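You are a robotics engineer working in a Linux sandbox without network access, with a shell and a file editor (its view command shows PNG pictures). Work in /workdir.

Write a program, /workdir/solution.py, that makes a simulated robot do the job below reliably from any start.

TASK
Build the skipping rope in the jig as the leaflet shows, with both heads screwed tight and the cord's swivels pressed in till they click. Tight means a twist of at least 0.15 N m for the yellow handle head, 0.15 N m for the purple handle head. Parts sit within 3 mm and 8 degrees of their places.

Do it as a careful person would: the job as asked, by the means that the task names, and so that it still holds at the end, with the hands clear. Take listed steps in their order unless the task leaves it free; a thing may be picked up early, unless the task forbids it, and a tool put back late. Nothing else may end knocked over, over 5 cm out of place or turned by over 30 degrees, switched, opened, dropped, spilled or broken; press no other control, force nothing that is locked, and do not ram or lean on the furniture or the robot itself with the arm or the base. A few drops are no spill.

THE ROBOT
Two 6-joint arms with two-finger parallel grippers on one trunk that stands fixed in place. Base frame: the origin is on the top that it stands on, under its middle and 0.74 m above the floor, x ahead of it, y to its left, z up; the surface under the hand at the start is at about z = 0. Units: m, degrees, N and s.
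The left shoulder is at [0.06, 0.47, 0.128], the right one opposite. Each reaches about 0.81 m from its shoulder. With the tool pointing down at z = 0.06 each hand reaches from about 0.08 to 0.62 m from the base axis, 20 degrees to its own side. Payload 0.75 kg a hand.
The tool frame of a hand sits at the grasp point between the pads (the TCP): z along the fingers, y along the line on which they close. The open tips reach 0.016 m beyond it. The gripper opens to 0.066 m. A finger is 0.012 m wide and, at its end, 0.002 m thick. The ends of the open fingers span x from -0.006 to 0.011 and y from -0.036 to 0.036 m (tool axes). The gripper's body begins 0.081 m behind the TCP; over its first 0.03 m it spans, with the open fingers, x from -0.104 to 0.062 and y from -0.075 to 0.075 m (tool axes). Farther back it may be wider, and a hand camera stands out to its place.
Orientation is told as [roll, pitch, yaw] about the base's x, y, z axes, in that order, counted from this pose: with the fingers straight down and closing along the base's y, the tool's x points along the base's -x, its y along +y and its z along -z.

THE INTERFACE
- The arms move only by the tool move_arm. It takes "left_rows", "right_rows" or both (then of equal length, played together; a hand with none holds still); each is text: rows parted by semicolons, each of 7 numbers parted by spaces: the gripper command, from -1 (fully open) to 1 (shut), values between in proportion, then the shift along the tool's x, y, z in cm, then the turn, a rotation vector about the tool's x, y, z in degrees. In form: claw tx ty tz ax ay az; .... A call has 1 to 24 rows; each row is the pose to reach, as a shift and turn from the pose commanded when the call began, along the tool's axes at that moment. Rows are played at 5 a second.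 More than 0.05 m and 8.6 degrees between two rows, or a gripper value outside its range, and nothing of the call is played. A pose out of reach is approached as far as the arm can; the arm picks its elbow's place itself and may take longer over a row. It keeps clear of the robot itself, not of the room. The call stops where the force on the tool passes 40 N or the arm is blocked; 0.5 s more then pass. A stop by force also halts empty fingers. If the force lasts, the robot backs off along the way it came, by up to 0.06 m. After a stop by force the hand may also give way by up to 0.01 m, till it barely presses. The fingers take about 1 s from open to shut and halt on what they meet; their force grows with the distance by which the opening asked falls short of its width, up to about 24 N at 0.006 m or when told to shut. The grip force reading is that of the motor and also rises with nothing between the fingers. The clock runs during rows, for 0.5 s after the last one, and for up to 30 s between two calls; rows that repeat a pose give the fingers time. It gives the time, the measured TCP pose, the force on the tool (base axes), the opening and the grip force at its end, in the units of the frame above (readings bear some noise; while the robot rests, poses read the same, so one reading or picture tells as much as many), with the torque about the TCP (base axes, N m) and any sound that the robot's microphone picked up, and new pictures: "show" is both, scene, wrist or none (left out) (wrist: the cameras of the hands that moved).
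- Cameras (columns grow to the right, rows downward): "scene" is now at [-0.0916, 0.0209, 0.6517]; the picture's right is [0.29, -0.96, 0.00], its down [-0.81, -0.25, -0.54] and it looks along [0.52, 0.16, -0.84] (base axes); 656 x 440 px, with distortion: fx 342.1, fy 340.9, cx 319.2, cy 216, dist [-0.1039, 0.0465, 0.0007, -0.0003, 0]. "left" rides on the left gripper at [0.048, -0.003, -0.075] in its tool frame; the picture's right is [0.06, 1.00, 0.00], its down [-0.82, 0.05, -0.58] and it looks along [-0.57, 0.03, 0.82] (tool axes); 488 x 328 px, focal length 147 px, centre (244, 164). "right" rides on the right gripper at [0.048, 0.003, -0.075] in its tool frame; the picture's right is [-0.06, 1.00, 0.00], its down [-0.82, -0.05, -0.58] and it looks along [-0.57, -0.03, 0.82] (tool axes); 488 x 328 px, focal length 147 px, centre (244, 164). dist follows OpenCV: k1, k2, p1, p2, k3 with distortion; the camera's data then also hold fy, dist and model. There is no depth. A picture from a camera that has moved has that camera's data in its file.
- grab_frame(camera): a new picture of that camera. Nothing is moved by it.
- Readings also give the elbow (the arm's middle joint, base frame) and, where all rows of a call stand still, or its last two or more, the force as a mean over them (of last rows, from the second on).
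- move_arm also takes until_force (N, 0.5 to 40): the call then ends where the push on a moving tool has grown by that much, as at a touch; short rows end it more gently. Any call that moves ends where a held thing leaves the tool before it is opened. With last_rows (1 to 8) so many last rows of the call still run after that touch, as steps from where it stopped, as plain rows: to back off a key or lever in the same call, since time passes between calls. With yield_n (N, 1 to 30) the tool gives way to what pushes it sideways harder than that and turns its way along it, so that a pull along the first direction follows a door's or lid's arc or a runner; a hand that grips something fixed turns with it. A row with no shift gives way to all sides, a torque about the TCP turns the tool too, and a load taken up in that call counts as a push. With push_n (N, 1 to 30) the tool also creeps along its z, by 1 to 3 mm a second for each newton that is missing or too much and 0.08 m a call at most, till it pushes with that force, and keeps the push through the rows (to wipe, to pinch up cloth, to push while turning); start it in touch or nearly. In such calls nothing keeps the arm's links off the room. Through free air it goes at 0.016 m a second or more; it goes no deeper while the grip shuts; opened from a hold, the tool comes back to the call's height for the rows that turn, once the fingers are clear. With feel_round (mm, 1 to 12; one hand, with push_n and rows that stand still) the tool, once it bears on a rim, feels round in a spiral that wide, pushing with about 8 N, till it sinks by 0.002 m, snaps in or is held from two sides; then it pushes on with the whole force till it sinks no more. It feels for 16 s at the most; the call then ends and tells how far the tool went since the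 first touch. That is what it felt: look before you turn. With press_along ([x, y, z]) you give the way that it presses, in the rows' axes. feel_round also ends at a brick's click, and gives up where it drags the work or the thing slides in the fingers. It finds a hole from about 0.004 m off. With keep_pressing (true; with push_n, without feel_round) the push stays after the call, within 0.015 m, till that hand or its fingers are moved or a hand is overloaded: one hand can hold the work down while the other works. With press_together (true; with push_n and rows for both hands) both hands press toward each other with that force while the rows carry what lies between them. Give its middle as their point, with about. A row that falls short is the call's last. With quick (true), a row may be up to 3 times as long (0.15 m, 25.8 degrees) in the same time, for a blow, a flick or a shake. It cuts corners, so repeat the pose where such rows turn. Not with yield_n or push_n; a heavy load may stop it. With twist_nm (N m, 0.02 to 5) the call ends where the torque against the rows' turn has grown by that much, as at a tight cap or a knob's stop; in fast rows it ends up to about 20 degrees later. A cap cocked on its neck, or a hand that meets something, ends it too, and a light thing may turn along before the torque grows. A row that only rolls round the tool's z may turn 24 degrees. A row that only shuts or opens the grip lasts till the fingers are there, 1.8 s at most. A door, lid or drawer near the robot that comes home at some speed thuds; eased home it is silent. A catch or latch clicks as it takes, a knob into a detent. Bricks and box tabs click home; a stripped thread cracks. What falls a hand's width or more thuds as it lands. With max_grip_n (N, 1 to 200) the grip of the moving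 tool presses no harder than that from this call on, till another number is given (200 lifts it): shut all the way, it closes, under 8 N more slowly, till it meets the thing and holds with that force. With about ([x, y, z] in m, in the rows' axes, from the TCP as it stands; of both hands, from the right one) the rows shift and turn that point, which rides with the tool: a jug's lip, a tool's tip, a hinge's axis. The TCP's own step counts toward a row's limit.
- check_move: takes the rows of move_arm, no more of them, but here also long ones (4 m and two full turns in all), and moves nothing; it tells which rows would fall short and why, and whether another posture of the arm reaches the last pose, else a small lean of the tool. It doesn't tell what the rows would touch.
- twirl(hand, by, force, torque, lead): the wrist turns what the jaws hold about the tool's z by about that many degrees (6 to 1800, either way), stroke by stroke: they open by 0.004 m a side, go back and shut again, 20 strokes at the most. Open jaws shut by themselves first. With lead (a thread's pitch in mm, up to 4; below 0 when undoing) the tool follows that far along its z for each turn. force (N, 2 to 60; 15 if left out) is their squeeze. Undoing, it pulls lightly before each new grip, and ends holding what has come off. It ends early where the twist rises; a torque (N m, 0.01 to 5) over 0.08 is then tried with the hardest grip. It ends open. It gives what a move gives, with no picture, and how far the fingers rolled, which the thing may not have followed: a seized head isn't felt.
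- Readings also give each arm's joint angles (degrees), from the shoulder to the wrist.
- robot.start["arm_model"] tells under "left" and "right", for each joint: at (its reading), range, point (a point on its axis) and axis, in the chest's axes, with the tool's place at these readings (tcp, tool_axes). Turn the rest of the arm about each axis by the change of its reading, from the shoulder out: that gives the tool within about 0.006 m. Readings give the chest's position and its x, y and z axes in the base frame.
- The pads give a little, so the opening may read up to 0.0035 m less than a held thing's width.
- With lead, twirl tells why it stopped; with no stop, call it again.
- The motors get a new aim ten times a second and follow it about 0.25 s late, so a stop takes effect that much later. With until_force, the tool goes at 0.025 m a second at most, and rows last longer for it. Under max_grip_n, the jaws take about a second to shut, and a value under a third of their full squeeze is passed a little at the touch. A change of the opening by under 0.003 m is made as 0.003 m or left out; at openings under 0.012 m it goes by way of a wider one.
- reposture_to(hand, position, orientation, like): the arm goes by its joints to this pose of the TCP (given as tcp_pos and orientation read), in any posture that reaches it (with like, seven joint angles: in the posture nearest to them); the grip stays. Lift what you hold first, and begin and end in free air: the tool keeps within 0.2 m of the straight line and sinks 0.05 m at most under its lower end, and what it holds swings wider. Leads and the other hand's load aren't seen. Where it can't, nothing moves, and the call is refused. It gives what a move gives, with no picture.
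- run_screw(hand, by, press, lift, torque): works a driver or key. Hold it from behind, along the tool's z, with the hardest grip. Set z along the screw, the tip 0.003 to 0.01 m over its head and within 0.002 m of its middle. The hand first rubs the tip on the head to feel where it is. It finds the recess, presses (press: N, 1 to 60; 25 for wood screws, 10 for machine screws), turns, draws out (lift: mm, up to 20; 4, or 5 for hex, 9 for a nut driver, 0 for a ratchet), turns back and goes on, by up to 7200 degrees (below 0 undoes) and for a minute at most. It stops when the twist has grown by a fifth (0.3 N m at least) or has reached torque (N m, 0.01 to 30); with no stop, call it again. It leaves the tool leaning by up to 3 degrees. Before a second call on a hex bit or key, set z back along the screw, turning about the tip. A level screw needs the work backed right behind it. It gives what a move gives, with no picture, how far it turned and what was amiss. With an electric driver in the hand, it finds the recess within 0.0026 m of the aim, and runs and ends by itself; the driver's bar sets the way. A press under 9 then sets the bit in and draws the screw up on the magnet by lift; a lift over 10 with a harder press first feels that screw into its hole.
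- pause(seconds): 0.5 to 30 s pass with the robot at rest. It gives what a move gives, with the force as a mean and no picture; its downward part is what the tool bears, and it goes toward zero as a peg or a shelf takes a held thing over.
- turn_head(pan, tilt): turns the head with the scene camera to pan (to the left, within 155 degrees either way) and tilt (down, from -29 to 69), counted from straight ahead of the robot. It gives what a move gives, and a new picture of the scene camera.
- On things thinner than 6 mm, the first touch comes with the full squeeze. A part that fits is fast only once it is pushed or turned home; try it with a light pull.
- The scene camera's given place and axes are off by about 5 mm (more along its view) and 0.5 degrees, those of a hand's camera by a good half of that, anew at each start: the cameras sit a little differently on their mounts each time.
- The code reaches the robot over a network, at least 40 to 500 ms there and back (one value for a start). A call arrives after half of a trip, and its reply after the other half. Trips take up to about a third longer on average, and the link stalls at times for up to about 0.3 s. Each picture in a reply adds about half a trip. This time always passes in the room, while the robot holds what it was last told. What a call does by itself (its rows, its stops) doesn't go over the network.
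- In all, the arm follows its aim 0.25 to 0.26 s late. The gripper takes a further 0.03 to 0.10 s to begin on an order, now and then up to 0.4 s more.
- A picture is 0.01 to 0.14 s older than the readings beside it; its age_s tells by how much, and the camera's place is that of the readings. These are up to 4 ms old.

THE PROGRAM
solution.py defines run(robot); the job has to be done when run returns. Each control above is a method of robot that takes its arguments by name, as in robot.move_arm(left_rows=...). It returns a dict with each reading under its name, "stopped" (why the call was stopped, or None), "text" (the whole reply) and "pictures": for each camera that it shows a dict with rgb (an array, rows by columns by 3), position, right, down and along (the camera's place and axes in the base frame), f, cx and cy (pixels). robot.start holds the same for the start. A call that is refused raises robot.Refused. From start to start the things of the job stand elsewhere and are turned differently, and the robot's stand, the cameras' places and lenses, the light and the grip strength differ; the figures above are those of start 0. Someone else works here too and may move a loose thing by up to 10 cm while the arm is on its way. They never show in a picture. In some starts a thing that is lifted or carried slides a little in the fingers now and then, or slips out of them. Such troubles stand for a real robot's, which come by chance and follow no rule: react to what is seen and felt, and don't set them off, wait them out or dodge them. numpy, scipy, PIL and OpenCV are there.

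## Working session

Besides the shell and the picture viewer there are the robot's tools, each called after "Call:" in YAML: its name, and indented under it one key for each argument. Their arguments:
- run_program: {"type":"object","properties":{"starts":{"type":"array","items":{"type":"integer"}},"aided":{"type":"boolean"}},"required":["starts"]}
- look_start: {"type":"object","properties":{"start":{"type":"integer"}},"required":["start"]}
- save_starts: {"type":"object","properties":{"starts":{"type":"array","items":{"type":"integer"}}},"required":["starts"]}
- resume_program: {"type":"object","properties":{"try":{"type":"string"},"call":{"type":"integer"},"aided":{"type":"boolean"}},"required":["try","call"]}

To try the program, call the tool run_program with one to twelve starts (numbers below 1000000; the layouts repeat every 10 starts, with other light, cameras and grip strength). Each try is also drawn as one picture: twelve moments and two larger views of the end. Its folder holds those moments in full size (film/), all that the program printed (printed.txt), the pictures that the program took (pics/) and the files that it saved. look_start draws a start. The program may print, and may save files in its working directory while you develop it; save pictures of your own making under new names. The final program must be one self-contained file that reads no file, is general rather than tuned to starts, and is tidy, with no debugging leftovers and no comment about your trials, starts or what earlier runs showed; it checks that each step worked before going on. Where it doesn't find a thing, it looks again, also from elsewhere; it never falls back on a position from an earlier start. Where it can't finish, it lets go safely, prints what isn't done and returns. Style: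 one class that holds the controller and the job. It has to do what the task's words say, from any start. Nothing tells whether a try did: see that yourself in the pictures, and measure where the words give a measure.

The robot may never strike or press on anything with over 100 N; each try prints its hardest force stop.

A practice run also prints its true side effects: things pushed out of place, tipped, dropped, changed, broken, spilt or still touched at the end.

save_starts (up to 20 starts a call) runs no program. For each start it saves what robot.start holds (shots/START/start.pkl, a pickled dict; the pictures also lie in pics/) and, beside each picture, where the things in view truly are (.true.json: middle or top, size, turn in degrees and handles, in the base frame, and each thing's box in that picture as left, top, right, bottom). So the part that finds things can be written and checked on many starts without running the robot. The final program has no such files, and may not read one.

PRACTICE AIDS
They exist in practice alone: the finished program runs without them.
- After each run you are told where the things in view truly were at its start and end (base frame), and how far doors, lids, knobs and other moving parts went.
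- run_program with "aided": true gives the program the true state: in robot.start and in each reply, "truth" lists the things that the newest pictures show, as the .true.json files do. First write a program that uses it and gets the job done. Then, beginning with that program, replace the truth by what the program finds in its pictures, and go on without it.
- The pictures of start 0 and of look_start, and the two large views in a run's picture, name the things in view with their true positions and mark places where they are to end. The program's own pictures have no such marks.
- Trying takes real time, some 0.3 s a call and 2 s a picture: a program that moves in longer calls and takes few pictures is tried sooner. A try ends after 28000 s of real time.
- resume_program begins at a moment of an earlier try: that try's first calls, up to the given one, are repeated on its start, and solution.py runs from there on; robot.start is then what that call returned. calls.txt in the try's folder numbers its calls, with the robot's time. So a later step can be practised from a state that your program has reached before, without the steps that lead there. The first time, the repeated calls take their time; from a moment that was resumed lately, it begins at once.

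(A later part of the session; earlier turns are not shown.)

```bash
cd /workdir && sed -n 260,480p src/d_job.py
```

```text
    def back_off(self, hand):
        self.glide(hand, self.where(hand) @ pose(-STAND_OFF * UP))

    # ------------------------------------------------------------------- steps

    def set_core(self, hand, core, jig, rest):
        if core.parent is jig:
            return
        rests = [rest @ spun(angle) for angle in (0, 90, 180, 270)]
        self.fetch(hand, core, [self.where(jig) @ rest for rest in rests])
        rest = min(rests, key=lambda rest: self.cost_to_seat(hand, core, jig, rest))
        self.enter(hand, core, lambda: self.where(jig) @ raised(rest, HEIGHT["jig"] - rest[2, 3]), self.overview,
                   lambda above: self.dip(hand, above + 7 * MM, 8) > above + 4 * MM)
        self.glide(hand, self.where(jig) @ raised(rest, -MM) @ np.linalg.inv(self.local(core)), 5 * MM)
        self.let_go(hand, core, jig, rest, [0.4, 0.4, 0.3, 0.2, 0.2, 0])
        self.back_off(hand)

    def stack(self, hand, thing, core, rest):
        def seat(height):
            return self.at_ease(hand, thing, self.where(core) @ pose(height * UP))

        if thing.parent is core:
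            return
        self.fetch(hand, thing)
        self.watch_jig()
        self.enter(hand, thing, lambda: seat(HEIGHT["core"]), self.right.camera,
                   lambda above: self.dip(hand, above + 5 * MM, 4) > above + 2.5 * MM)
        lowest = max(rest[2, 3] + 2 * MM, HEIGHT["core"] - 68 * MM - self.local(thing)[2, 3])
        self.glide(hand, seat(lowest) @ np.linalg.inv(self.local(thing)), 8 * MM)
        self.let_go(hand, thing, core, rest, [0.6, 0.6, 0.5, 0, 0, 0])

    def surround(self, hand, spot, turned):
        """Puts the open fingers round a handle from above, with the wrist rolled that far."""
        tool = self.outward(hand, spot, turned / DEG)
        if length(gap(self.where(hand), tool)[:3]) > 8 * MM or self.where(hand)[2, 2] > -0.995:
            self.travel(hand, tool)
        else:
            self.roll(hand, turned)
        self.settle(hand, tool, slack=3 * MM)

    def face_display(self, hand, counter, core, rest):
        """Turns the counter on its core till the display faces the front, allowing for the drag of a head yet to come."""
        spot, headless = apply(self.where(counter), 26 * MM * UP), self.heads[core.colour].parent is not core
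        outward = bearing(spot - hand.pivots[0])
        front = wrapped(bearing((self.where(core) @ rest)[:, 1]) + 3.5 * DEG * headless - outward)
        sides = (front + angle * DEG for angle in itertools.cycle((0, 55, 110, -55, -110, -165, -200)))
        turned = next(sides)
        for _ in range(16):
            self.surround(hand, spot, turned)
            facing = self.read_display(self.look(hand.camera), counter)
            if facing is None:
                turned = next(sides)
                continue
            error, turned = wrapped(facing - outward - front), front
            if abs(error) < (2 if headless else 4) * DEG:
                return
            self.surround(hand, spot, np.clip(front + error, -STROKE, STROKE))
            self.set_jaws(hand, 0, 10)
            self.roll(hand, hand.joints[5] * np.sign(hand.axes[5, 2]) - error)
            self.let_go(hand, counter, core, rest, [0.6, 0.6, 0.3, 0, 0, 0])
        raise RuntimeError("the counter's display does not face the front")

    def screw_head(self, hand, head, core, rest):
        def start_thread(above):
            rim = self.where(hand)[2, 3] - above
            self.dip(hand, above + 4 * MM, 4)
            self.roll(hand, -STROKE, 14 * DEG, twist_nm=0.12)
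            self.dip(hand, 3 * MM, 4)
            return self.where(hand)[2, 3] < rim - 2.2 * MM

        def mouth():
            return self.at_ease(hand, head, self.where(core) @ pose(HEIGHT["core"] * UP), STROKE / DEG)

        if head.parent is not core:
            self.fetch(hand, head)
            self.watch_jig()
            self.enter(hand, head, mouth, self.right.camera, start_thread)
        for _ in range(8):
            self.let_go(hand, head, core, rest, [0.2, 0.2, 0.3, 0.3, 0.3, 0])
            self.surround(hand, apply(self.where(head), 30 * MM * UP), STROKE)
            self.set_jaws(hand, 0)
            if self.roll(hand, -STROKE, 14 * DEG, twist_nm=0.12)["stopped"] and self.tighten(hand):
                self.set_jaws(hand, GRIPS["head"].width)
                self.back_off(hand)
                return
        raise RuntimeError(f"the {head.name} does not get tight")

    def tighten(self, hand):
        """Rolls on in small steps till two readings of the wrist average the full twist; returns whether they do."""
        twists = [0]
        while len(twists) < 24 and abs(hand.aim[5]) < 171 * DEG and np.mean(twists[-2:]) < TWIST:
            self.play(hand, [hand.aim - 2 * DEG * np.sign(hand.axes[5, 2]) * np.eye(6)[5]] * 3)
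            twists.append(hand.moment[2])
        return np.mean(twists[-2:]) >= TWIST

    def press_swivel(self, hand, swivel, head, rest):
        def mouth():
            return self.where(head) @ raised(rest, HEIGHT["head"] - rest[2, 3])

        other = self.other(hand)
        self.park(other)
        if swivel.parent is head:
            if not self.grasp(hand, swivel, GRIPS["swivel"].leans, [mouth()]):
                raise RuntimeError(f"the {swivel.name} could not be gripped")
        else:
            self.fetch(hand, swivel, [mouth()])
            rest = rest @ spun(min(range(-180, 180, 15), key=lambda angle: abs(angle) + self.cost_to_seat(
                hand, swivel, head, rest @ spun(angle))))
            over = raised(mouth(), 2 * HOVER) @ np.linalg.inv(self.local(swivel))
            if hand is self.left:       # the cord has to pass behind the other handle
                for along in (0.15, 0.02):
                    self.travel(hand, self.within_reach(hand, pose(self.where(self.jig)[:3, :2] @ (along, 0.06)) @ over))
            self.travel(hand, over)
            self.watch_across(other, hand)
            self.enter(hand, swivel, mouth, other.camera,
                       lambda above: self.dip(hand, above + 5 * MM, 4) > above + 2.5 * MM or swivel.clicked)
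        if not swivel.clicked:
            self.dip(hand, 12 * MM, 32)
            self.relax(hand)
        if not swivel.clicked:
            raise RuntimeError(f"the {swivel.name} has not clicked")
        self.let_go(hand, swivel, head, rest, [0.3, 0.3, 0.5, 0.5, 0.5, 0])
        self.park(other)
        self.back_off(hand)

    # --------------------------------------------------------------------- job

    def recover(self, hand, thing, base, rest):
        """After a setback: a part that is in its mouth is let go there, and one that has slipped is sought."""
        if thing.parent is not hand:
            self.set_jaws(hand, GRIPS[thing.kind].width)
            return
        spot = apply(np.linalg.inv(self.where(base)), self.where(thing)[:3, 3])
        aside = length(spot[:2] - rest[:2, 3])
        self.take_readings(self.robot.pause(seconds=2))
        if not self.has_grip(hand) or (aside < 3 * MM and spot[2] < HEIGHT[base.kind]):
            self.let_go(hand, thing, base, rest, [0.5, 0.5, 5, 0.5, 0.5, 0])
            if aside > 20 * MM or not self.is_seen(hand, thing):
                self.lose(thing)

    def check(self, hand, thing):
        """Makes sure that a part is seen in its place; a handle may first have to be eased upright in its pocket."""
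        pocket = min(apply(self.where(self.jig), list(POCKET.values())),
                     key=lambda spot: length(spot - self.where(thing)[:3, 3]))
        if self.is_seen(hand, thing):
            return
        self.park(self.right)
        self.set_jaws(self.left, 56 * MM)
        for turned in (0, 90, 0, 90):
            self.surround(self.left, pocket + 145 * MM * UP, turned * DEG)
            self.set_jaws(self.left, 0, 8)
            self.set_jaws(self.left, 56 * MM)
            if self.is_seen(self.left, thing):
                break
        else:
            self.lose(thing)
        self.park(self.left)
        if not thing.found:
            raise RuntimeError(f"the {thing.name} is not seen in its place")

    def install(self, action, hand, thing, base, position):
        """Carries out one step of the leaflet, till the part is seen in its place, square with the jig."""
        rest = standing(position, bearing(self.where(self.jig)[:, 0]) - bearing(self.where(base)[:, 0]))
        for tries_left in reversed(range(5)):
            try:
                action(hand, thing, base, rest)
                self.check(hand, thing)
                return
            except (RuntimeError, self.robot.Refused):
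                if not tries_left:
                    raise
                self.recover(hand, thing, base, rest)

    def steps(self):
        """The arguments of install for each step of the leaflet."""
        displays = {}
        for colour in ("purple", "yellow"):
            yield self.set_core, self.left, self.cores[colour], self.jig, POCKET[colour]
        for colour, kind, tint in STACKING:
            core = self.cores[colour]
            level = FLANGE + sum(HEIGHT[thing.kind] for thing in self.things if thing.parent is core)
            choice = [thing for thing in self.things if thing.name == f"{tint} {kind}" and thing.parent is None]
            thing = min(choice, key=lambda each: length(gap(self.where(each), self.where(core))[:3]) if each.found else 9)
            yield self.stack, self.left, thing, core, level * UP
            if kind == "counter":
                displays[colour] = self.face_display, self.left, thing, core, level * UP
                yield displays[colour]
        for colour in POCKET:
            yield self.screw_head, self.left, self.heads[colour], self.cores[colour], HEAD_SEAT * UP
            if colour in displays:
                yield displays[colour]
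        for colour, hand in zip(POCKET, self.hands):
            yield self.press_swivel, hand, self.swivels[colour], self.heads[colour], SWIVEL_SEAT * UP

    def withdraw(self, hand):
        """Sets down what a hand still holds, and takes it clear of the work."""
        try:
            if self.held(hand):
                self.put_down(hand, self.held(hand))
            self.park(hand)
        except (RuntimeError, self.robot.Refused) as trouble:
            print(f"The {hand.name} hand could not be parked: {trouble}")

    def build(self):
        left_over = [thing for thing in self.things if thing.kind in GRIPS]
        try:
            self.survey()
            for step in self.steps():
                self.install(*step)
                left_over = [thing for thing in left_over if thing is not step[2]]
            self.park(self.right)
            for head in self.heads.values():
                self.check(self.left, head)
            print("The skipping rope is built.")
        except (RuntimeError, self.robot.Refused) as trouble:
            print(f"Stopped, as {trouble}. Not fitted: {', '.join(thing.name for thing in left_over)}.")
        for hand in sorted(self.hands, key=lambda hand: bool(self.held(hand))):
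            self.withdraw(hand)
```

```bash
cd /workdir && cat dev/wrap.py dev/x8.py dev/x9.py dev/sm.py dev/ed.py dev/off.py dev/dry.py dev/t7.py dev/t9.py dev/raw.py dev/mont.py
```

```text
# ======================= development wrapper =======================
import pickle, os, time, copy, traceback
np.set_printoptions(precision=1, suppress=True, linewidth=220)
import ctypes
cv2.setNumThreads(1)
    for _n in ('openblas_set_num_threads','openblas_set_num_threads64_','scipy_openblas_set_num_threads','scipy_openblas_set_num_threads64_'):
        try: getattr(ctypes.CDLL(_l),_n)(1)
        except Exception: pass
_f=open('out.txt','w')
def log(*a): _f.write(' '.join(' '.join(map(str,a)).split())+'\n'); _f.flush()
def ps(M): return f'{M[:3,3]*1e3} t{np.array([M[0,2],M[1,2]])/DEG} h{bearing(M[:,0])/DEG:.0f}'
def tilt(frame): return np.arccos(np.clip(frame[2, 2], -1, 1))
class Spy:
    def __init__(s,r): s.r=r; s.n=0; s.start=r.start; s.Refused=r.Refused; s.truth=r.start.get('truth'); s.calls=open('rc.txt','w')
    def __getattr__(s,name):
        def call(**k):
            o=getattr(s.r,name)(**k); s.n+=1
            if o.get('truth') and o.get('pictures'): s.truth=o['truth']
            if 'clock' in o:
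                h=k.get('hand') or ('right' if 'right_rows' in k else 'left'); s.last=o
                extra=[l for l in o['text'].split('\n') if not l.startswith(('clock','left_','right_','chest','head pan','left joints','right joints'))]
                line=f"{s.n} {o['clock']} {name} {h} { {a:b for a,b in k.items() if 'rows' not in a and a!='hand'} } {o[h+'_tcp_pos']} F{o[h+'_ft_force']} M{o[h+'_moment']} w{o[h+'_gripper_width']} g{o[h+'_finger_force']} {extra or ''}"
                s.calls.write(line+'\n'); s.calls.flush()
                if extra or o['stopped'] or name=='twirl' or 'push_n' in k: log('  >',line)
            return o
        return call
class Dev(RopeBuilder):
    def fit(self,view,*a,**k):
        os.makedirs('ov',exist_ok=True); n=self.robot.n
        r=self.robot; self.robot=None; im=view.image; view.image=im.astype(np.float16); pickle.dump((self.__dict__,view,a,k),open(f'ov/{n:03d}.pkl','wb')); self.robot=r; view.image=im
        out=super().fit(view,*a,**k)
        im=cv2.resize(np.clip(view.image[...,::-1],0,255).astype(np.uint8),None,fx=3,fy=3,interpolation=cv2.INTER_CUBIC)
        for o in self.outlines(view):
            e,f=find_edges(view.image,o,1.5)
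            for u,g in zip(o.pixels,f): cv2.circle(im,tuple(np.round((u+.5)*3-.5).astype(int).tolist()),1,(0,255,0) if g else (0,0,255),-1)
        cv2.imwrite(f'ov/{n:03d}.jpg',im)
        log(' look',n,view.camera.name,' '.join(f'{(t.colour or " ")[0]}{t.kind[:3]}:{t.support:.1f}' for t in self.known() if t.shown>.3 and t.support<.5 and length(gap(self.where(view.camera),self.where(t))[:3])<.25),' '.join(f'HELD {t.support:.1f} '+ps(self.local(t)) for t in self.known() if t.parent and t.parent.kind=='hand'))
        return out
    def settle(self,hand,goal,point=(0,0,0),*a,**k):
        n=self.robot.n; r=super().settle(hand,goal,point,*a,**k)
        log(' settle',self.robot.n-n,'calls err',(apply(self.where(hand),point)-apply(goal,point))*1e3,gap(goal,self.where(hand))[3:]/DEG); return r
    def recognise(self,view):
        f=super().recognise(view); log(' missing',[t.name for t in self.things if not t.found][:4],'finds',[(t.name,(p[:2,3]*1e3).round().tolist(),round(tilt(p)/DEG)) for t,p in f][:4],len(f)) if any(not t.found for t in self.things) else 0; return f
    def dip(self,hand,depth,force):
        n=self.robot.n; r=super().dip(hand,depth,force); log(f' dip {depth*1e3:.1f} sunk {r*1e3:.1f} in {self.robot.n-n}',hand.force); return r
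    def hover(self,hand,thing,seat,other):
        super().hover(hand,thing,seat,other); log(' hovering',thing.name,gap(seat(),self.where(thing))[:3]*1e3,'at',self.where(thing)[:3,3]*1e3)
        T=self.robot.truth
        if T:
            for t in (T['things'] if isinstance(T,dict) else T):
                if length(self.where(thing)[:2,3]-t['centre'][:2])<.02 and t['foot_top_z'][1]>.14: log('   TRUE',t['name'],t['centre'],t['yaw'],t['tilt'],t['foot_top_z'])
    def read_display(self,view,c):
        r=super().read_display(view,c); log(' display',self.robot.n,r and round(wrapped(r)/DEG-90,1)); tr(self,'counter'); return r
    def clears_robot(self,hand,tool,m):
        r=super().clears_robot(hand,tool,m)
        if not r: log(' veto',m,ps(tool))
        return r
    def play(self,hand,aims,**k):
        a0,q0=hand.aim.copy(),hand.joints.copy(); r=super().play(hand,aims,**k)
        import sys; pickle.dump((self.robot.n,hand.name,sys._getframe(1).f_code.co_name,a0,q0,np.array(aims),hand.joints.copy(),hand.force,hand.moment,bool(r['stopped'])),open('play.pkl','ab')); return r
    def install(self,action,hand,thing,base,position):
        log('STEP',self.robot.n,thing.name,'on',base.name)
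        def act(*a):
            try: action(*a)
            except Exception as e: log('SETBACK',self.robot.n,str(e)[:150],[f.name for f in traceback.extract_tb(e.__traceback__)][1:]); raise
        super().install(act,hand,thing,base,position); self.mark('done')
    def is_seen(self,hand,thing):
        r=super().is_seen(hand,thing); log(' seen' if r else ' UNSEEN',self.robot.n,thing.name,round(thing.support,2),round(thing.shown,2),ps(self.local(thing)))
        if thing.kind!='ring': tr(self,thing.kind)
        return r
    def tighten(self,hand):
        n,q=self.robot.n,hand.joints[5]; r=super().tighten(hand); log(' tighten',r,self.robot.n-n,f'{q/DEG:.0f} to {hand.joints[5]/DEG:.0f}',hand.moment.tolist()); return r
    def mark(self,name):
        r=self.robot; self.robot=None; pickle.dump(self.__dict__,open(f'ck_{r.n}.pkl','wb')); self.robot=r; log('MARK',name,r.n)
    def calib(self):
        sd=np.sqrt(np.abs(np.diag(self.covariance)))
        for h in self.hands:
            i=np.r_[h.slot,h.camera.slot]; u=np.r_[[1/DEG]*6,[1e3]*6,[1/DEG]*3]
            log(h.name,(self.state[i]*u).round(2).tolist(),'sd',(sd[i]*u).round(2).tolist(),self.state[h.camera.edge_bias].round(2).tolist())
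def resume(robot,path):
    b=Dev.__new__(Dev); b.__dict__=pickle.load(open('/workdir/runs/'+path,'rb')); b.robot=Spy(robot); b.robot.n=int(path.split('_')[-1][:-4]); return b
def tr(b,*names):
    T=b.robot.truth
    if not T: return
    for t in (T['things'] if isinstance(T,dict) else T):
        if any(n in t['name'] for n in names): log('   TRUE',t['name'],t['centre'],'yaw',t['yaw'],'tilt',t['tilt'],t['foot_top_z'])
class Dropper(Dev):
    """Practice only: lets parts go on the way, to exercise the recovery."""
    open_from=None
    def rows(self,hand,aims):
        r=super().rows(hand,aims)
        if self.open_from is not None:
            k=hand.name+'_rows'; R=[x.split() for x in r[k].split(';')]
            for x in R[self.open_from:]: x[0]='-0.6'
            r[k]=';'.join(' '.join(x) for x in R)
        return r
    def play(self,hand,aims,**k):
        t=self.held(hand); names=[f.name for f in traceback.extract_stack()]
        if t and 'travel' in names and 'fetch' not in names and 'withdraw' not in names and self.drops.get(t.kind,0)>getattr(t,'dropped',0):
            P=np.array([self.forward(hand,a)[0][:2,3] for a in aims]); d=length(P-P[0])
            if d[-1]>.06:
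                t.dropped=getattr(t,'dropped',0)+1; self.open_from=max(0,int(np.argmax(d>self.rng.uniform(.25,.8)*d[-1]))-1)
                try: super().play(hand,aims[:self.open_from+3],**k)
                finally: self.open_from=None
                log('DROP',self.robot.n,t.name,ps(self.where(hand))); self.set_jaws(hand,0)
        return super().play(hand,aims,**k)
def _grasp(self,hand,thing,leans,seats=()):
    log('grasp',self.robot.n,thing.name,leans[0],len(leans),'mid',apply(self.where(thing),HEIGHT[thing.kind]/2*UP)*1e3,'axis',self.where(thing)[:3,2]*10); near(self,thing)
    return RopeBuilder.grasp(self,hand,thing,leans,seats)
def near(b,thing):
    T=b.robot.truth
    if not T: return
    T=[t for t in (T['things'] if isinstance(T,dict) else T) if thing.kind in t['name'] and (thing.colour in t['name'] or thing.kind=='counter')]
    if T:
        t=min(T,key=lambda t:length(apply(b.where(thing),HEIGHT[thing.kind]/2*UP)-t['centre'])); log('   true',t['centre'],'yaw',t['yaw'],'tilt',t['tilt'])
def _put(self,hand,thing):
    log('put_down',self.robot.n,thing.name,round(self.lean_on(thing))); RopeBuilder.put_down(self,hand,thing); near(self,thing)
Dev.grasp=_grasp; Dev.put_down=_put
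def ticket(tag):
    for i in range(99):
        try: os.mkdir(f'/tmp/ticket_{tag}_{i}'); return i
        except FileExistsError: pass
def run(robot):
    if robot.start['clock']<1:
        b=Dev(Spy(robot)); b.build(); b.calib(); return
    b=resume(robot,'019_start23/ck_320.pkl')
    for t in b.things: t.clicked=False
    b.back_off(b.left)
    del STACKING[:]
    for s in list(b.steps())[-2:]: b.install(*s)
    for h in b.hands: b.withdraw(h)
def run(robot):
    i=ticket('a'); log('SCENARIO',i%3)
    b=Dropper(Spy(robot)); b.rng=np.random.default_rng(i); b.drops=[{'core':2},{'head':1,'swivel':1},{'ring':1,'counter':1}][i%3]
    b.survey(); b.mark('survey')
    STACKING[:]=[s for s in STACKING if i%3==2 and s[0]=='yellow']
    for s in b.steps():
        t=s[2]
        if i%3==0 and t.kind!='core' or i%3==2 and (t.kind=='swivel' or t.name in('purple core','purple head')): continue
        if not s[3].parent and s[3] is not b.jig or b.robot.n>800: continue
        try: b.install(*s)
        except (RuntimeError,b.robot.Refused) as e:
            log('FAILED',t.name,e); b.withdraw(s[1])
            if i%3==2: break
    for h in b.hands: b.withdraw(h)
import sys,glob,re
for d in sorted(glob.glob(f'/workdir/runs/{sys.argv[1]}*')):
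    L=open(d+'/out.txt').read().split('\n'); print(d.split('/')[-1])
    st=[(int(l.split()[1]),l.split()[2][0]+l.split()[3][:2]) for l in L if l.startswith('STEP')]; n=len(open(d+'/calls.txt').readlines())
    print('  ',' '.join(f'{b}@{a}+{c-a}' for (a,b),(c,_) in zip(st,st[1:]+[(n,0)])))
    for l in L:
        if 'has slipped' not in l and l.startswith(('SETBACK','UNSEEN','FAILED','SCENARIO')): print('    ',l[:190])
        if l.startswith('>') and 'torque grew' not in l and 'snap' not in l: print('    ',l.split()[1],l[l.rindex('['):][:120])
A,B,C,D=['/workdir/src/'+n for n in ('a_head.py','b_est.py','c_move.py','d_job.py')]; W='/workdir/dev/wrap.py'
def sub(f,a,b,cnt=1):
    s=open(f).read(); assert a in s,(f,a); open(f,'w').write(s.replace(a,b,cnt))
def method(f,name,text):
    import re
    s=open(f).read(); i=s.index(f"    def {name}("); m=re.search(r"\n\n    (def |@|# ---)",s[i:])
    j=i+m.start()+1 if m else len(s)
    open(f,'w').write(s[:i]+text.lstrip('\n')+s[j:])
import pickle,glob,sys,time,json,os
exec(''.join(open(f).read() for f in sorted(glob.glob('/workdir/src/*.py'))))
np.set_printoptions(precision=2, suppress=True, linewidth=220)
def load(run,n):
    d,v,a,k=pickle.load(open(glob.glob(f'/workdir/runs/{run}*/ov/{n:03d}.pkl')[0],'rb')); b=RopeBuilder.__new__(RopeBuilder); b.__dict__=d; v.image=v.image.astype(np.float32); return b,v
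def ps(M): return f'{M[:3,3]*1e3} t{np.array([M[0,2],M[1,2]])/DEG} h{bearing(M[:,0])/DEG:.0f}'
def overlay(b,view,sc=3):
    im=cv2.resize(np.clip(view.image[...,::-1],0,255).astype(np.uint8),None,fx=sc,fy=sc,interpolation=cv2.INTER_CUBIC)
    for o in b.outlines(view):
        e,f=find_edges(view.image,o,1.5)
        for u,g in zip(o.pixels,f): cv2.circle(im,tuple(np.round((u+.5)*sc-.5).astype(int).tolist()),1,(0,255,0) if g else (0,0,255),-1)
    return im
exec(open('/workdir/dev/off.py').read())
LAY=pickle.load(open('/workdir/dev/lay.pkl','rb'))
class Fake:
    def __init__(s,st): s.start=st
    def check_move(s,**k): return {'text':''}
class Dry(RopeBuilder):
    def __init__(s,i):
        super().__init__(Fake(pickle.load(open(f'/workdir/shots/{i}/start.pkl','rb'))))
        s.attach(s.jig,None,LAY[i][0],[0]*6); s.attach(s.rack,None,LAY[i][1],[0]*6); seen={}
        for j in (i,i+10):
            for f in glob.glob(f'/workdir/shots/{j}/pics/*.true.json'):
                T=json.load(open(f)); T=T['things'] if isinstance(T,dict) else T
                for t in T:
                    if all(length(np.subtract(t['centre'],c))>.01 for c in seen): seen[tuple(t['centre'])]=t
        for t in s.things:
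            if (t.kind,t.colour) in RACK_SLOTS: s.attach(t,s.rack,pose(np.multiply(RACK_SLOTS[t.kind,t.colour],MM)),[0]*6)
            elif t.kind in GRIPS:
                for c,u in list(seen.items()):
                    if t.kind in u['name'] and (t.colour in u['name'] or t.kind=='counter'):
                        s.attach(t,None,standing(np.multiply(c,[1,1,0]),u['yaw']*DEG),[0]*6); del seen[c]; break
        s.least=1; s.worst=0; s.lim=9
        for h in s.hands: s.glide(h,pose(.1*(h.pivots[0]-s.where(h)[:3,3]))@s.where(h)); s.park(h)
    def follow(s,h,track,**k):
        obs=s.obstacles(h); body=np.vstack([GRIPPER])
        for q in track:
            h.joints=h.aim=q; s.least=min(s.least,s.room(apply(s.where(h),body),obs),apply(s.where(h),body)[:,2].min())
            if getattr(s,'v',0) and (s.room(apply(s.where(h),body),obs)<.003 or min(q[2],q[4])<15*DEG): print('     ',ps(s.where(h)),np.degrees(q).round(),[round(o.top*1e3) for o in obs if s.room(apply(s.where(h),body),[o])<.003])
            s.lim=min(s.lim,np.min([q-h.limits[:,0],h.limits[:,1]-q]),q[4])
        return {'stopped':None}
    def play(s,h,aims,**k):
        h.joints=h.aim=aims[-1]; h.opening=h.jaws or .016; return {'stopped':None}
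    def look(s,c):
        for t in s.things: t.support=t.shown=1
    def is_seen(s,*a): return True
    def tighten(s,h): return True
    def roll(s,*a,**k): super().roll(*a,**k); return {'stopped':bool(k)}
    def read_display(s,*a): return 2*DEG
    def settle(s,h,goal,*a,**k): s.glide(h,goal)
    def dip(s,h,d,f): s.held(h).clicked=f>20; s.glide(h,raised(s.where(h),-d)); return d
    def clears_robot(s,h,tool,m): return length((apply(tool,GRIPPER)-h.pivots[0])[:,:2]).min()>.072+m
    def choose_grasp(s,h,t,*a):
        g=super().choose_grasp(h,t,*a); s.g=None if g is None else f'{h.name[0]} lean{np.arccos(-g[2,2])/DEG:.0f} turn{wrapped(s.heading_of(h,g)-bearing(g[:3,3]-h.pivots[0]))/DEG:.0f} st{s.strain(h,g):.1f} room{s.room(apply(g,s.body(h,GRIPS[t.kind].width)),s.obstacles(h,t,t.parent))*1e3:.0f}'; return g
    def watch_across(s,h,w):
        super().watch_across(h,w); a,b=s.where(h),s.where(w); print(f'      watch {h.name} d{length((a-b)[:2,3]):.2f} head {s.heading_of(h,a)/DEG:.0f} worker {s.heading_of(w,b)/DEG:.0f} strain {s.strain(h,a):.1f}')
    def do(s,name,f,*a,always=False):
        s.least,s.lim,s.g=1,9,''
        try: f(*a); e=''
        except RuntimeError as x: e=str(x)
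        if e or always or s.least<.004 or s.lim<10*DEG: print('  ',name,s.g,f'least {s.least*1e3:.0f} lim {s.lim/DEG:.0f}',e)
exec(open('/workdir/dev/dry.py').read())
for i in map(int,sys.argv[1:]):
    b=Dry(i); print(i)
    for a,h,t,base,p in b.steps():
        rest = standing(p, bearing(b.where(b.jig)[:, 0]) - bearing(b.where(base)[:, 0]))
        b.do(t.name,a,h,t,base,rest,always=t.kind=='swivel'); b.attach(t,base,rest,[0]*6)
    for h in b.hands: b.do('park',b.park,h)
exec(open('/workdir/dev/off.py').read())
np.set_printoptions(precision=1)
for d in sorted(glob.glob(f'/workdir/runs/{sys.argv[1]}*')):
    print(d[-11:]); cks=sorted(glob.glob(d+'/ck_*.pkl'),key=lambda f:int(f.split('_')[-1][:-4]))
    first=[f for f in sorted(glob.glob(d+'/ov/0[0-2]?.pkl'))][-1]
    for f in [first,cks[0],cks[6],cks[-1]]:
        D=pickle.load(open(f,'rb')); b=RopeBuilder.__new__(RopeBuilder); b.__dict__=D[0] if isinstance(D,tuple) else D
        h=b.left; u=np.r_[[1/DEG]*6,[1e3]*3]
        print(' ',f.split('/')[-1][:-4],b.state[h.slot]*u,'jig',b.where(b.jig)[:2,3]*1e3,round(bearing(b.where(b.jig)[:,0])/DEG,1),'rack',round(bearing(b.where(b.rack)[:,0])/DEG,1),'cam',b.state[b.overview.slot[:3]]*1e3)
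import sys,pickle,cv2,numpy as np
# usage: raw.py out cols scale x0,y0,x1,y1 run n n n
a=sys.argv[1:]; out,cols,sc=a[0],int(a[1]),float(a[2]); c=list(map(int,a[3].split(','))); ims=[]
for n in a[5:]:
    v=pickle.load(open(f'runs/{a[4]}/ov/{int(n):03d}.pkl','rb'))[1]
    im=(np.clip(v.image[c[1]:c[3],c[0]:c[2],::-1].astype(np.float32)/255,0,1)**.7*255).astype(np.uint8)
    im=cv2.resize(im,None,fx=sc,fy=sc,interpolation=cv2.INTER_CUBIC); cv2.putText(im,n,(3,14),0,.5,(0,0,255),1); ims.append(im)
while len(ims)%cols: ims.append(0*ims[0])
cv2.imwrite(out,np.vstack([np.hstack(ims[i:i+cols]) for i in range(0,len(ims),cols)]))
import sys, cv2, numpy as np
# usage: mont.py out cols scale [crop x0,y0,x1,y1] [rot] files...
a=sys.argv[1:]; out=a[0]; cols=int(a[1]); sc=float(a[2]); a=a[3:]
crop=None; rot=False
if a[0]=='crop': crop=list(map(int,a[1].split(','))); a=a[2:]
if a[0]=='rot': rot=True; a=a[1:]
ims=[]
for f in a:
    im=cv2.imread(f)
    if crop: im=im[crop[1]:crop[3],crop[0]:crop[2]]
    if rot: im=im[::-1,::-1].copy()
    im=cv2.resize(im,None,fx=sc,fy=sc,interpolation=cv2.INTER_CUBIC if sc>1 else cv2.INTER_AREA)
    cv2.putText(im,f.split('/')[-1][:-4],(3,14),0,.5,(0,0,255),1)
    ims.append(im)
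H=max(i.shape[0] for i in ims); W=max(i.shape[1] for i in ims)
ims=[np.pad(i,((0,H-i.shape[0]),(0,W-i.shape[1]),(0,0))) for i in ims]
while len(ims)%cols: ims.append(np.zeros_like(ims[0]))
cv2.imwrite(out,np.vstack([np.hstack(ims[i:i+cols]) for i in range(0,len(ims),cols)]))
```

```bash
cd /workdir && python3 dev/sm.py 022 | cut -c1-200 | head -120
```

```text
022_start40
   pco@26+50 yco@76+51 yhe@127+82 phe@209+125 ysw@334+54 psw@388+253
     SCENARIO 1
     SETBACK 380 there is no way to take hold of the yellow swivel ['press_swivel', 'fetch', '_grasp', 'grasp']
     SETBACK 382 there is no way to take hold of the yellow swivel ['press_swivel', 'fetch', '_grasp', 'grasp']
     SETBACK 384 there is no way to take hold of the yellow swivel ['press_swivel', 'fetch', '_grasp', 'grasp']
     SETBACK 386 there is no way to take hold of the yellow swivel ['press_swivel', 'fetch', '_grasp', 'grasp']
     FAILED yellow swivel there is no way to take hold of the yellow swivel
     SETBACK 624 the purple swivel has not clicked ['press_swivel']
     UNSEEN 629 purple swivel 0.0 0.0 [ 0. 0. 29.] t[0. 0.] h0
     SETBACK 637 there is no way to take hold of the purple swivel ['press_swivel', 'fetch', '_grasp', 'grasp']
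     SETBACK 639 there is no way to take hold of the purple swivel ['press_swivel', 'fetch', '_grasp', 'grasp']
     SETBACK 641 there is no way to take hold of the purple swivel ['press_swivel', 'fetch', '_grasp', 'grasp']
     FAILED purple swivel there is no way to take hold of the purple swivel
022_start41
   pco@27+40 yco@67+41 yhe@108+122 phe@230+118 ysw@348+33 psw@381+36
     SCENARIO 1
     132 ['heard: thud']
     SETBACK 373 there is no way to take hold of the yellow swivel ['press_swivel', 'fetch', '_grasp', 'grasp']
     SETBACK 375 there is no way to take hold of the yellow swivel ['press_swivel', 'fetch', '_grasp', 'grasp']
     SETBACK 377 there is no way to take hold of the yellow swivel ['press_swivel', 'fetch', '_grasp', 'grasp']
     SETBACK 379 there is no way to take hold of the yellow swivel ['press_swivel', 'fetch', '_grasp', 'grasp']
     FAILED yellow swivel there is no way to take hold of the yellow swivel
     SETBACK 411 there is no way to take hold of the purple swivel ['press_swivel', 'fetch', '_grasp', 'grasp']
     SETBACK 413 there is no way to take hold of the purple swivel ['press_swivel', 'fetch', '_grasp', 'grasp']
     SETBACK 415 there is no way to take hold of the purple swivel ['press_swivel', 'fetch', '_grasp', 'grasp']
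     SETBACK 417 there is no way to take hold of the purple swivel ['press_swivel', 'fetch', '_grasp', 'grasp']
     FAILED purple swivel there is no way to take hold of the purple swivel
022_start42
   pco@26+45 yco@71+220
     SCENARIO 0
     SETBACK 62 there is no way to take hold of the purple core ['set_core', 'fetch', '_grasp', 'grasp']
     SETBACK 64 there is no way to take hold of the purple core ['set_core', 'fetch', '_grasp', 'grasp']
     SETBACK 66 there is no way to take hold of the purple core ['set_core', 'fetch', '_grasp', 'grasp']
     SETBACK 68 there is no way to take hold of the purple core ['set_core', 'fetch', '_grasp', 'grasp']
     FAILED purple core there is no way to take hold of the purple core
022_start43
   yco@26+78 pri@104+78 yri@182+88 pri@270+57 yri@327+56 wco@383+59 wco@442+14 yhe@456+92 wco@548+8
     SCENARIO 2
     287 ['heard: thud']
     UNSEEN 293 purple ring 0.0 0.42 [ 0. 0. 58.] t[0. 0.] h90
022_start44
   yco@26+60 pri@86+69 yri@155+58 pri@213+96 yri@309+60 wco@369+58 wco@427+26 yhe@453+94 wco@547+10
     SCENARIO 2
     104 ['stopped in row 3 (left hand): the held thing left the tool; the commanded pose is now the measured one']
     SETBACK 104 the left hand stopped: stopped in row 3 (left hand): the held thing left the tool; the commanded pose is now the measured one ['stack', 'enter', 'travel', 'route', 'follow', 'pla
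     UNSEEN 236 purple ring 0.0 0.42 [ 0. 0. 58.] t[0. 0.] h-90
     326 ['heard: thud']
022_start45
   pco@26+95 yco@121+53 yhe@174+90 phe@264+29 ysw@293+35
     SCENARIO 1
     SETBACK 286 there is no way to take hold of the purple head ['screw_head', 'fetch', '_grasp', 'grasp']
     SETBACK 288 there is no way to take hold of the purple head ['screw_head', 'fetch', '_grasp', 'grasp']
     SETBACK 290 there is no way to take hold of the purple head ['screw_head', 'fetch', '_grasp', 'grasp']
     SETBACK 292 there is no way to take hold of the purple head ['screw_head', 'fetch', '_grasp', 'grasp']
     FAILED purple head there is no way to take hold of the purple head
     SETBACK 322 there is no way to take hold of the yellow swivel ['press_swivel', 'fetch', '_grasp', 'grasp']
     SETBACK 324 there is no way to take hold of the yellow swivel ['press_swivel', 'fetch', '_grasp', 'grasp']
     SETBACK 326 there is no way to take hold of the yellow swivel ['press_swivel', 'fetch', '_grasp', 'grasp']
     SETBACK 328 there is no way to take hold of the yellow swivel ['press_swivel', 'fetch', '_grasp', 'grasp']
     FAILED yellow swivel there is no way to take hold of the yellow swivel
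022_start47
   pco@26+59 yco@85+191
     SCENARIO 0
     SETBACK 79 there is no way to take hold of the purple core ['set_core', 'fetch', '_grasp', 'grasp']
     SETBACK 81 there is no way to take hold of the purple core ['set_core', 'fetch', '_grasp', 'grasp']
     SETBACK 83 there is no way to take hold of the purple core ['set_core', 'fetch', '_grasp', 'grasp']
     FAILED purple core there is no way to take hold of the purple core
     144 ['stops so far: 1, the hardest at 44 N', 'stopped in row 8 (left hand): the force on the tool passed its limit at 44 N (
     SETBACK 144 the left hand stopped: stopped in row 8 (left hand): the force on the tool passed its limit at 44 N (the readings are from after the stop); the comman ['set_core', 'fetch', '_gra
     145 ['stops so far: 1, the hardest at 44 N']
     146 ['stops so far: 1, the hardest at 44 N']
     151 ['stops so far: 1, the hardest at 44 N']
     152 ['stops so far: 1, the hardest at 44 N']
     153 ['stops so far: 1, the hardest at 44 N']
     157 ['stops so far: 1, the hardest at 44 N']
     158 ['stops so far: 2, the hardest at 52 N', 'stopped in row 3 (left hand): the force on the tool passed its limit at 52 N (
     SETBACK 158 the left hand stopped: stopped in row 3 (left hand): the force on the tool passed its limit at 52 N (the readings are from after the stop); the comman ['set_core', 'fetch', '_gra
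     159 ['stops so far: 2, the hardest at 52 N']
     160 ['stops so far: 2, the hardest at 52 N']
     165 ['stops so far: 2, the hardest at 52 N']
     166 ['stops so far: 2, the hardest at 52 N']
     167 ['stops so far: 2, the hardest at 52 N']
     171 ['stops so far: 2, the hardest at 52 N']
     172 ['stops so far: 2, the hardest at 52 N']
     174 ['stops so far: 2, the hardest at 52 N']
     180 ['stops so far: 2, the hardest at 52 N']
     181 ['stops so far: 2, the hardest at 52 N']
     182 ['stops so far: 2, the hardest at 52 N']
     184 ['stops so far: 2, the hardest at 52 N']
     185 ['stops so far: 2, the hardest at 52 N']
     186 ['stops so far: 2, the hardest at 52 N']
     188 ['stops so far: 2, the hardest at 52 N']
     193 ['stops so far: 2, the hardest at 52 N']
     194 ['stops so far: 2, the hardest at 52 N']
     198 ['stops so far: 2, the hardest at 52 N']
     199 ['stops so far: 2, the hardest at 52 N']
     201 ['stops so far: 2, the hardest at 52 N']
     202 ['stops so far: 2, the hardest at 52 N']
     203 ['stops so far: 2, the hardest at 52 N']
     204 ['stops so far: 2, the hardest at 52 N']
     205 ['stops so far: 2, the hardest at 52 N']
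     206 ['stops so far: 2, the hardest at 52 N']
     208 ['stops so far: 2, the hardest at 52 N']
     214 ['stops so far: 2, the hardest at 52 N']
     218 ['stops so far: 2, the hardest at 52 N']
     219 ['stops so far: 2, the hardest at 52 N']
     220 ['stops so far: 2, the hardest at 52 N']
     221 ['stops so far: 2, the hardest at 52 N']
     223 ['stops so far: 2, the hardest at 52 N']
     224 ['stops so far: 2, the hardest at 52 N']
     225 ['stops so far: 2, the hardest at 52 N']
     228 ['stops so far: 2, the hardest at 52 N']
     231 ['stops so far: 2, the hardest at 52 N']
     232 ['stops so far: 2, the hardest at 52 N']
     233 ['stops so far: 2, the hardest at 52 N']
     234 ['stops so far: 2, the hardest at 52 N']
     235 ['stops so far: 2, the hardest at 52 N']
     236 ['stops so far: 2, the hardest at 52 N']
     237 ['stops so far: 2, the hardest at 52 N']
```

```bash
cd /workdir && sed -i "s/and 'snap' not in l:/and 'snap' not in l and not l.endswith(\" N']\"):/" dev/sm.py && for s in 40 41 45; do echo == $s; sed -n '/STEP.*yellow swivel/,$p' runs/022_start$s/out.txt | grep -v '^settle' | cut -c1-170 | head -48; done
```

```text
== 40
STEP 334 yellow swivel on yellow head
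grasp 338 yellow swivel 20 5 mid [ 207.4 -128.1 25.9] axis [-0. -0. 10.]
true [0.203, -0.127, 0.026] yaw -57.0 tilt 0
look 342 left pswi:0.5
look 361 left HELD 0.8 [11.9 -0.4 30.4] t[-29. 0.1] h-126
DROP 364 yellow swivel [330.4 -19.1 156.5] t[ 25.1 -12.9] h152
SETBACK 365 the yellow swivel has slipped out of the fingers ['press_swivel', 'travel', 'route', 'follow', 'play', 'set_jaws', 'play', 'play', 'play']
look 369 left
missing ['yellow swivel'] finds [] 0
look 372 scene
missing ['yellow swivel'] finds [('yellow swivel', [234.0, -77.0], 0)] 1
look 372 scene
grasp 374 yellow swivel 0 6 mid [234.7 -76.9 15. ] axis [ 0. 0. 10.]
true [0.232, -0.076, 0.009] yaw -100.0 tilt 90
look 379 left yswi:0.0
missing ['yellow swivel'] finds [('yellow swivel', [222.0, -73.0], 90)] 1
look 379 left
grasp 380 yellow swivel 20 5 mid [236.4 -77.1 7.8] axis [ 9.8 -1.8 0.6]
true [0.232, -0.076, 0.009] yaw -100.0 tilt 90
SETBACK 380 there is no way to take hold of the yellow swivel ['press_swivel', 'fetch', '_grasp', 'grasp']
grasp 382 yellow swivel 20 5 mid [236.4 -77.1 7.8] axis [ 9.8 -1.8 0.6]
true [0.232, -0.076, 0.009] yaw -100.0 tilt 90
SETBACK 382 there is no way to take hold of the yellow swivel ['press_swivel', 'fetch', '_grasp', 'grasp']
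grasp 384 yellow swivel 20 5 mid [236.4 -77.1 7.8] axis [ 9.8 -1.8 0.6]
true [0.232, -0.076, 0.009] yaw -100.0 tilt 90
SETBACK 384 there is no way to take hold of the yellow swivel ['press_swivel', 'fetch', '_grasp', 'grasp']
grasp 386 yellow swivel 20 5 mid [236.4 -77.1 7.8] axis [ 9.8 -1.8 0.6]
true [0.232, -0.076, 0.009] yaw -100.0 tilt 90
SETBACK 386 there is no way to take hold of the yellow swivel ['press_swivel', 'fetch', '_grasp', 'grasp']
FAILED yellow swivel there is no way to take hold of the yellow swivel
STEP 388 purple swivel on purple head
grasp 391 purple swivel 20 5 mid [ 238.5 -175.7 25.8] axis [-0.1 0.2 10. ]
look 395 right
look 401 right HELD 0.8 [11.5 -0.6 28.5] t[-28.7 0.3] h-46
DROP 404 purple swivel [324.7 44.5 199.8] t[17.1 21.9] h-126
SETBACK 405 the purple swivel has slipped out of the fingers ['press_swivel', 'travel', 'route', 'follow', 'play', 'set_jaws', 'play', 'play', 'play']
look 409 right
missing ['purple swivel'] finds [] 0
look 412 scene
missing ['purple swivel'] finds [('purple swivel', [300.0, 6.0], 90)] 1
look 412 scene
grasp 414 purple swivel 0 6 mid [288.9 -2.3 8.3] axis [-7. -7.1 0. ]
look 420 right
grasp 423 purple swivel 75 3 mid [290. -1.4 7.7] axis [-7. -7.1 0. ]
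look 427 right
look 434 right rac:0.4 HELD 0.6 [15.5 -0.7 17.4] t[-54.9 1.3] h-53
look 434 right rac:0.4 HELD 0.7 [14.9 -0.8 18.6] t[-54.6 1.5] h-51
look 434 right rac:0.4 HELD 0.6 [15.5 -0.7 17.4] t[-54.9 1.3] h-53
== 41
STEP 348 yellow swivel on yellow head
grasp 352 yellow swivel 20 5 mid [ 157.4 -102.5 26. ] axis [-0. 0. 10.]
true [0.156, -0.103, 0.026] yaw -128.0 tilt 0
look 356 left
look 365 left HELD 0.7 [ 8.9 -0.1 31.3] t[-19.7 -0.8] h-111
look 365 left HELD 0.8 [ 9.2 -0.1 30.6] t[-19. -0.8] h-111
look 365 left HELD 0.7 [ 8.9 -0.1 31.3] t[-19.7 -0.8] h-111
DROP 368 yellow swivel [355.8 17.7 188.6] t[ 16.4 -10.5] h152
SETBACK 369 the yellow swivel has slipped out of the fingers ['press_swivel', 'travel', 'route', 'follow', 'play', 'set_jaws', 'play', 'play', 'play']
look 373 left
missing ['yellow swivel'] finds [('yellow swivel', [345.0, 20.0], 90)] 1
look 373 left
grasp 373 yellow swivel 20 5 mid [329.9 24.1 8.3] axis [-9.7 2.3 -0.6]
true [0.32, 0.025, 0.009] yaw 83.0 tilt 90
SETBACK 373 there is no way to take hold of the yellow swivel ['press_swivel', 'fetch', '_grasp', 'grasp']
grasp 375 yellow swivel 20 5 mid [329.9 24.1 8.3] axis [-9.7 2.3 -0.6]
true [0.32, 0.025, 0.009] yaw 83.0 tilt 90
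SETBACK 375 there is no way to take hold of the yellow swivel ['press_swivel', 'fetch', '_grasp', 'grasp']
grasp 377 yellow swivel 20 5 mid [329.9 24.1 8.3] axis [-9.7 2.3 -0.6]
true [0.32, 0.025, 0.009] yaw 83.0 tilt 90
SETBACK 377 there is no way to take hold of the yellow swivel ['press_swivel', 'fetch', '_grasp', 'grasp']
grasp 379 yellow swivel 20 5 mid [329.9 24.1 8.3] axis [-9.7 2.3 -0.6]
true [0.32, 0.025, 0.009] yaw 83.0 tilt 90
SETBACK 379 there is no way to take hold of the yellow swivel ['press_swivel', 'fetch', '_grasp', 'grasp']
FAILED yellow swivel there is no way to take hold of the yellow swivel
STEP 381 purple swivel on purple head
grasp 384 purple swivel 20 5 mid [ 122.9 -146.7 25.9] axis [ 0.2 0.2 10. ]
look 388 right
look 401 right HELD 0.9 [13.3 0.5 27. ] t[-36.4 -0.3] h-65
DROP 404 purple swivel [220. -36.7 133.2] t[35. 6.] h-168
SETBACK 405 the purple swivel has slipped out of the fingers ['press_swivel', 'travel', 'route', 'follow', 'play', 'set_jaws', 'play', 'play', 'play']
look 409 right
missing ['purple swivel'] finds [] 0
look 411 scene
missing ['purple swivel'] finds [('purple swivel', [116.0, -83.0], 90)] 1
look 411 scene
grasp 411 purple swivel 20 5 mid [125.3 -70. 9.2] axis [4.9 8.7 0.2]
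SETBACK 411 there is no way to take hold of the purple swivel ['press_swivel', 'fetch', '_grasp', 'grasp']
grasp 413 purple swivel 20 5 mid [125.3 -70. 9.2] axis [4.9 8.7 0.2]
SETBACK 413 there is no way to take hold of the purple swivel ['press_swivel', 'fetch', '_grasp', 'grasp']
grasp 415 purple swivel 20 5 mid [125.3 -70. 9.2] axis [4.9 8.7 0.2]
SETBACK 415 there is no way to take hold of the purple swivel ['press_swivel', 'fetch', '_grasp', 'grasp']
grasp 417 purple swivel 20 5 mid [125.3 -70. 9.2] axis [4.9 8.7 0.2]
SETBACK 417 there is no way to take hold of the purple swivel ['press_swivel', 'fetch', '_grasp', 'grasp']
FAILED purple swivel there is no way to take hold of the purple swivel
== 45
STEP 293 yellow swivel on yellow head
grasp 297 yellow swivel 20 5 mid [ 300.8 -173.1 26.2] axis [-0. 0. 10.]
true [0.296, -0.173, 0.026] yaw -66.0 tilt 0
look 302 left pswi:0.4
look 311 left HELD 0.9 [15.8 0.3 24.8] t[-42.3 -0.6] h-127
DROP 314 yellow swivel [384.8 23.2 196.1] t[ 29.2 -30.8] h135
SETBACK 315 the yellow swivel has slipped out of the fingers ['press_swivel', 'travel', 'route', 'follow', 'play', 'set_jaws', 'play', 'play', 'play']
look 319 left
missing ['yellow swivel'] finds [] 0
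look 322 scene
missing ['yellow swivel'] finds [('yellow swivel', [470.0, 37.0], 90)] 1
look 322 scene
grasp 322 yellow swivel 20 5 mid [458.7 48. 8. ] axis [-7.2 6.9 -0. ]
true [0.445, 0.051, 0.009] yaw 62.0 tilt 90
SETBACK 322 there is no way to take hold of the yellow swivel ['press_swivel', 'fetch', '_grasp', 'grasp']
grasp 324 yellow swivel 20 5 mid [458.7 48. 8. ] axis [-7.2 6.9 -0. ]
true [0.445, 0.051, 0.009] yaw 62.0 tilt 90
SETBACK 324 there is no way to take hold of the yellow swivel ['press_swivel', 'fetch', '_grasp', 'grasp']
grasp 326 yellow swivel 20 5 mid [458.7 48. 8. ] axis [-7.2 6.9 -0. ]
true [0.445, 0.051, 0.009] yaw 62.0 tilt 90
SETBACK 326 there is no way to take hold of the yellow swivel ['press_swivel', 'fetch', '_grasp', 'grasp']
grasp 328 yellow swivel 20 5 mid [458.7 48. 8. ] axis [-7.2 6.9 -0. ]
true [0.445, 0.051, 0.009] yaw 62.0 tilt 90
SETBACK 328 there is no way to take hold of the yellow swivel ['press_swivel', 'fetch', '_grasp', 'grasp']
FAILED yellow swivel there is no way to take hold of the yellow swivel
```

```bash
cd /workdir && sed -n '/STEP.*purple swivel/,$p' runs/022_start40/out.txt | grep -v '^settle' | grep -v '^look.*left' | cut -c1-130 | sed -n 17,200p | awk 'NR<14 || /hover|dip|SETB|miss|grasp/' | head -60; ls runs/022_start40/ov | sed -n '/^4[0-9][0-9].jpg/p' | tr '\n' ' '
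```

```text
look 434 right rac:0.4 HELD 0.7 [14.9 -0.8 18.6] t[-54.6 1.5] h-51
look 434 right rac:0.4 HELD 0.6 [15.5 -0.7 17.4] t[-54.9 1.3] h-53
put_down 435 purple swivel 73
look 436 right HELD 0.7 [15.2 -0.7 17.9] t[-54.6 1.1] h-51
look 436 right HELD 0.7 [14.5 -0.7 19.2] t[-54.4 1.2] h-50
look 436 right HELD 0.7 [15.2 -0.7 17.9] t[-54.6 1.1] h-51
look 448 right
grasp 451 purple swivel 0 6 mid [ 331.3 -295.2 9.6] axis [9.3 3.6 0.5]
look 455 right
look 461 right pswi:0.0 HELD 0.0 [14.1 -0.7 21.6] t[-43.7 0.2] h-30
look 461 right pswi:0.4 HELD 0.4 [14.1 -0.7 21.6] t[-43.7 0.2] h-30
look 472 right phea:0.0 pswi:0.0 HELD 0.0 [14.1 -0.7 21.6] t[-43.7 0.2] h-30
look 472 right phea:0.0 pswi:0.0 HELD 0.0 [14.1 -0.7 21.6] t[-43.7 0.2] h-30
hovering purple swivel [-0.1 -0.9 5.5] at [343.9 90.4 177.7]
dip 10.5 sunk 2.4 in 9 [-1.2 -2.6 4.3]
hovering purple swivel [-0.3 -0.6 6. ] at [343.6 90.8 178.3]
dip 11.0 sunk 3.4 in 8 [-1.2 -2.4 4.1]
hovering purple swivel [-0.4 -0.1 5.1] at [343.3 90.1 177.5]
dip 10.1 sunk 10.6 in 9 [-1. -2.6 0.2]
dip 12.0 sunk 8.1 in 42 [ 0.7 -3.1 33.4]
SETBACK 624 the purple swivel has not clicked ['press_swivel']
missing ['purple swivel'] finds [] 0
missing ['purple swivel'] finds [('purple swivel', [517.0, 90.0], 90)] 1
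grasp 637 purple swivel 20 5 mid [521.3 103.7 5.9] axis [ 4.8 8.8 -0.3]
SETBACK 637 there is no way to take hold of the purple swivel ['press_swivel', 'fetch', '_grasp', 'grasp']
grasp 639 purple swivel 20 5 mid [521.3 103.7 5.9] axis [ 4.8 8.8 -0.3]
SETBACK 639 there is no way to take hold of the purple swivel ['press_swivel', 'fetch', '_grasp', 'grasp']
grasp 641 purple swivel 20 5 mid [521.3 103.7 5.9] axis [ 4.8 8.8 -0.3]
SETBACK 641 there is no way to take hold of the purple swivel ['press_swivel', 'fetch', '_grasp', 'grasp']
401.jpg 409.jpg 412.jpg 420.jpg 427.jpg 434.jpg 436.jpg 448.jpg 455.jpg 461.jpg 472.jpg 473.jpg 475.jpg 476.jpg 487.jpg 488.jpg 496.jpg 497.jpg 
```

```bash
cd /workdir && python3 dev/mont.py v/a.jpg 3 0.62 crop 330,200,1130,900 $(for n in 420 427 434 448 455 461; do echo runs/022_start40/ov/$n.jpg; done)
```

```text
(no output)
```

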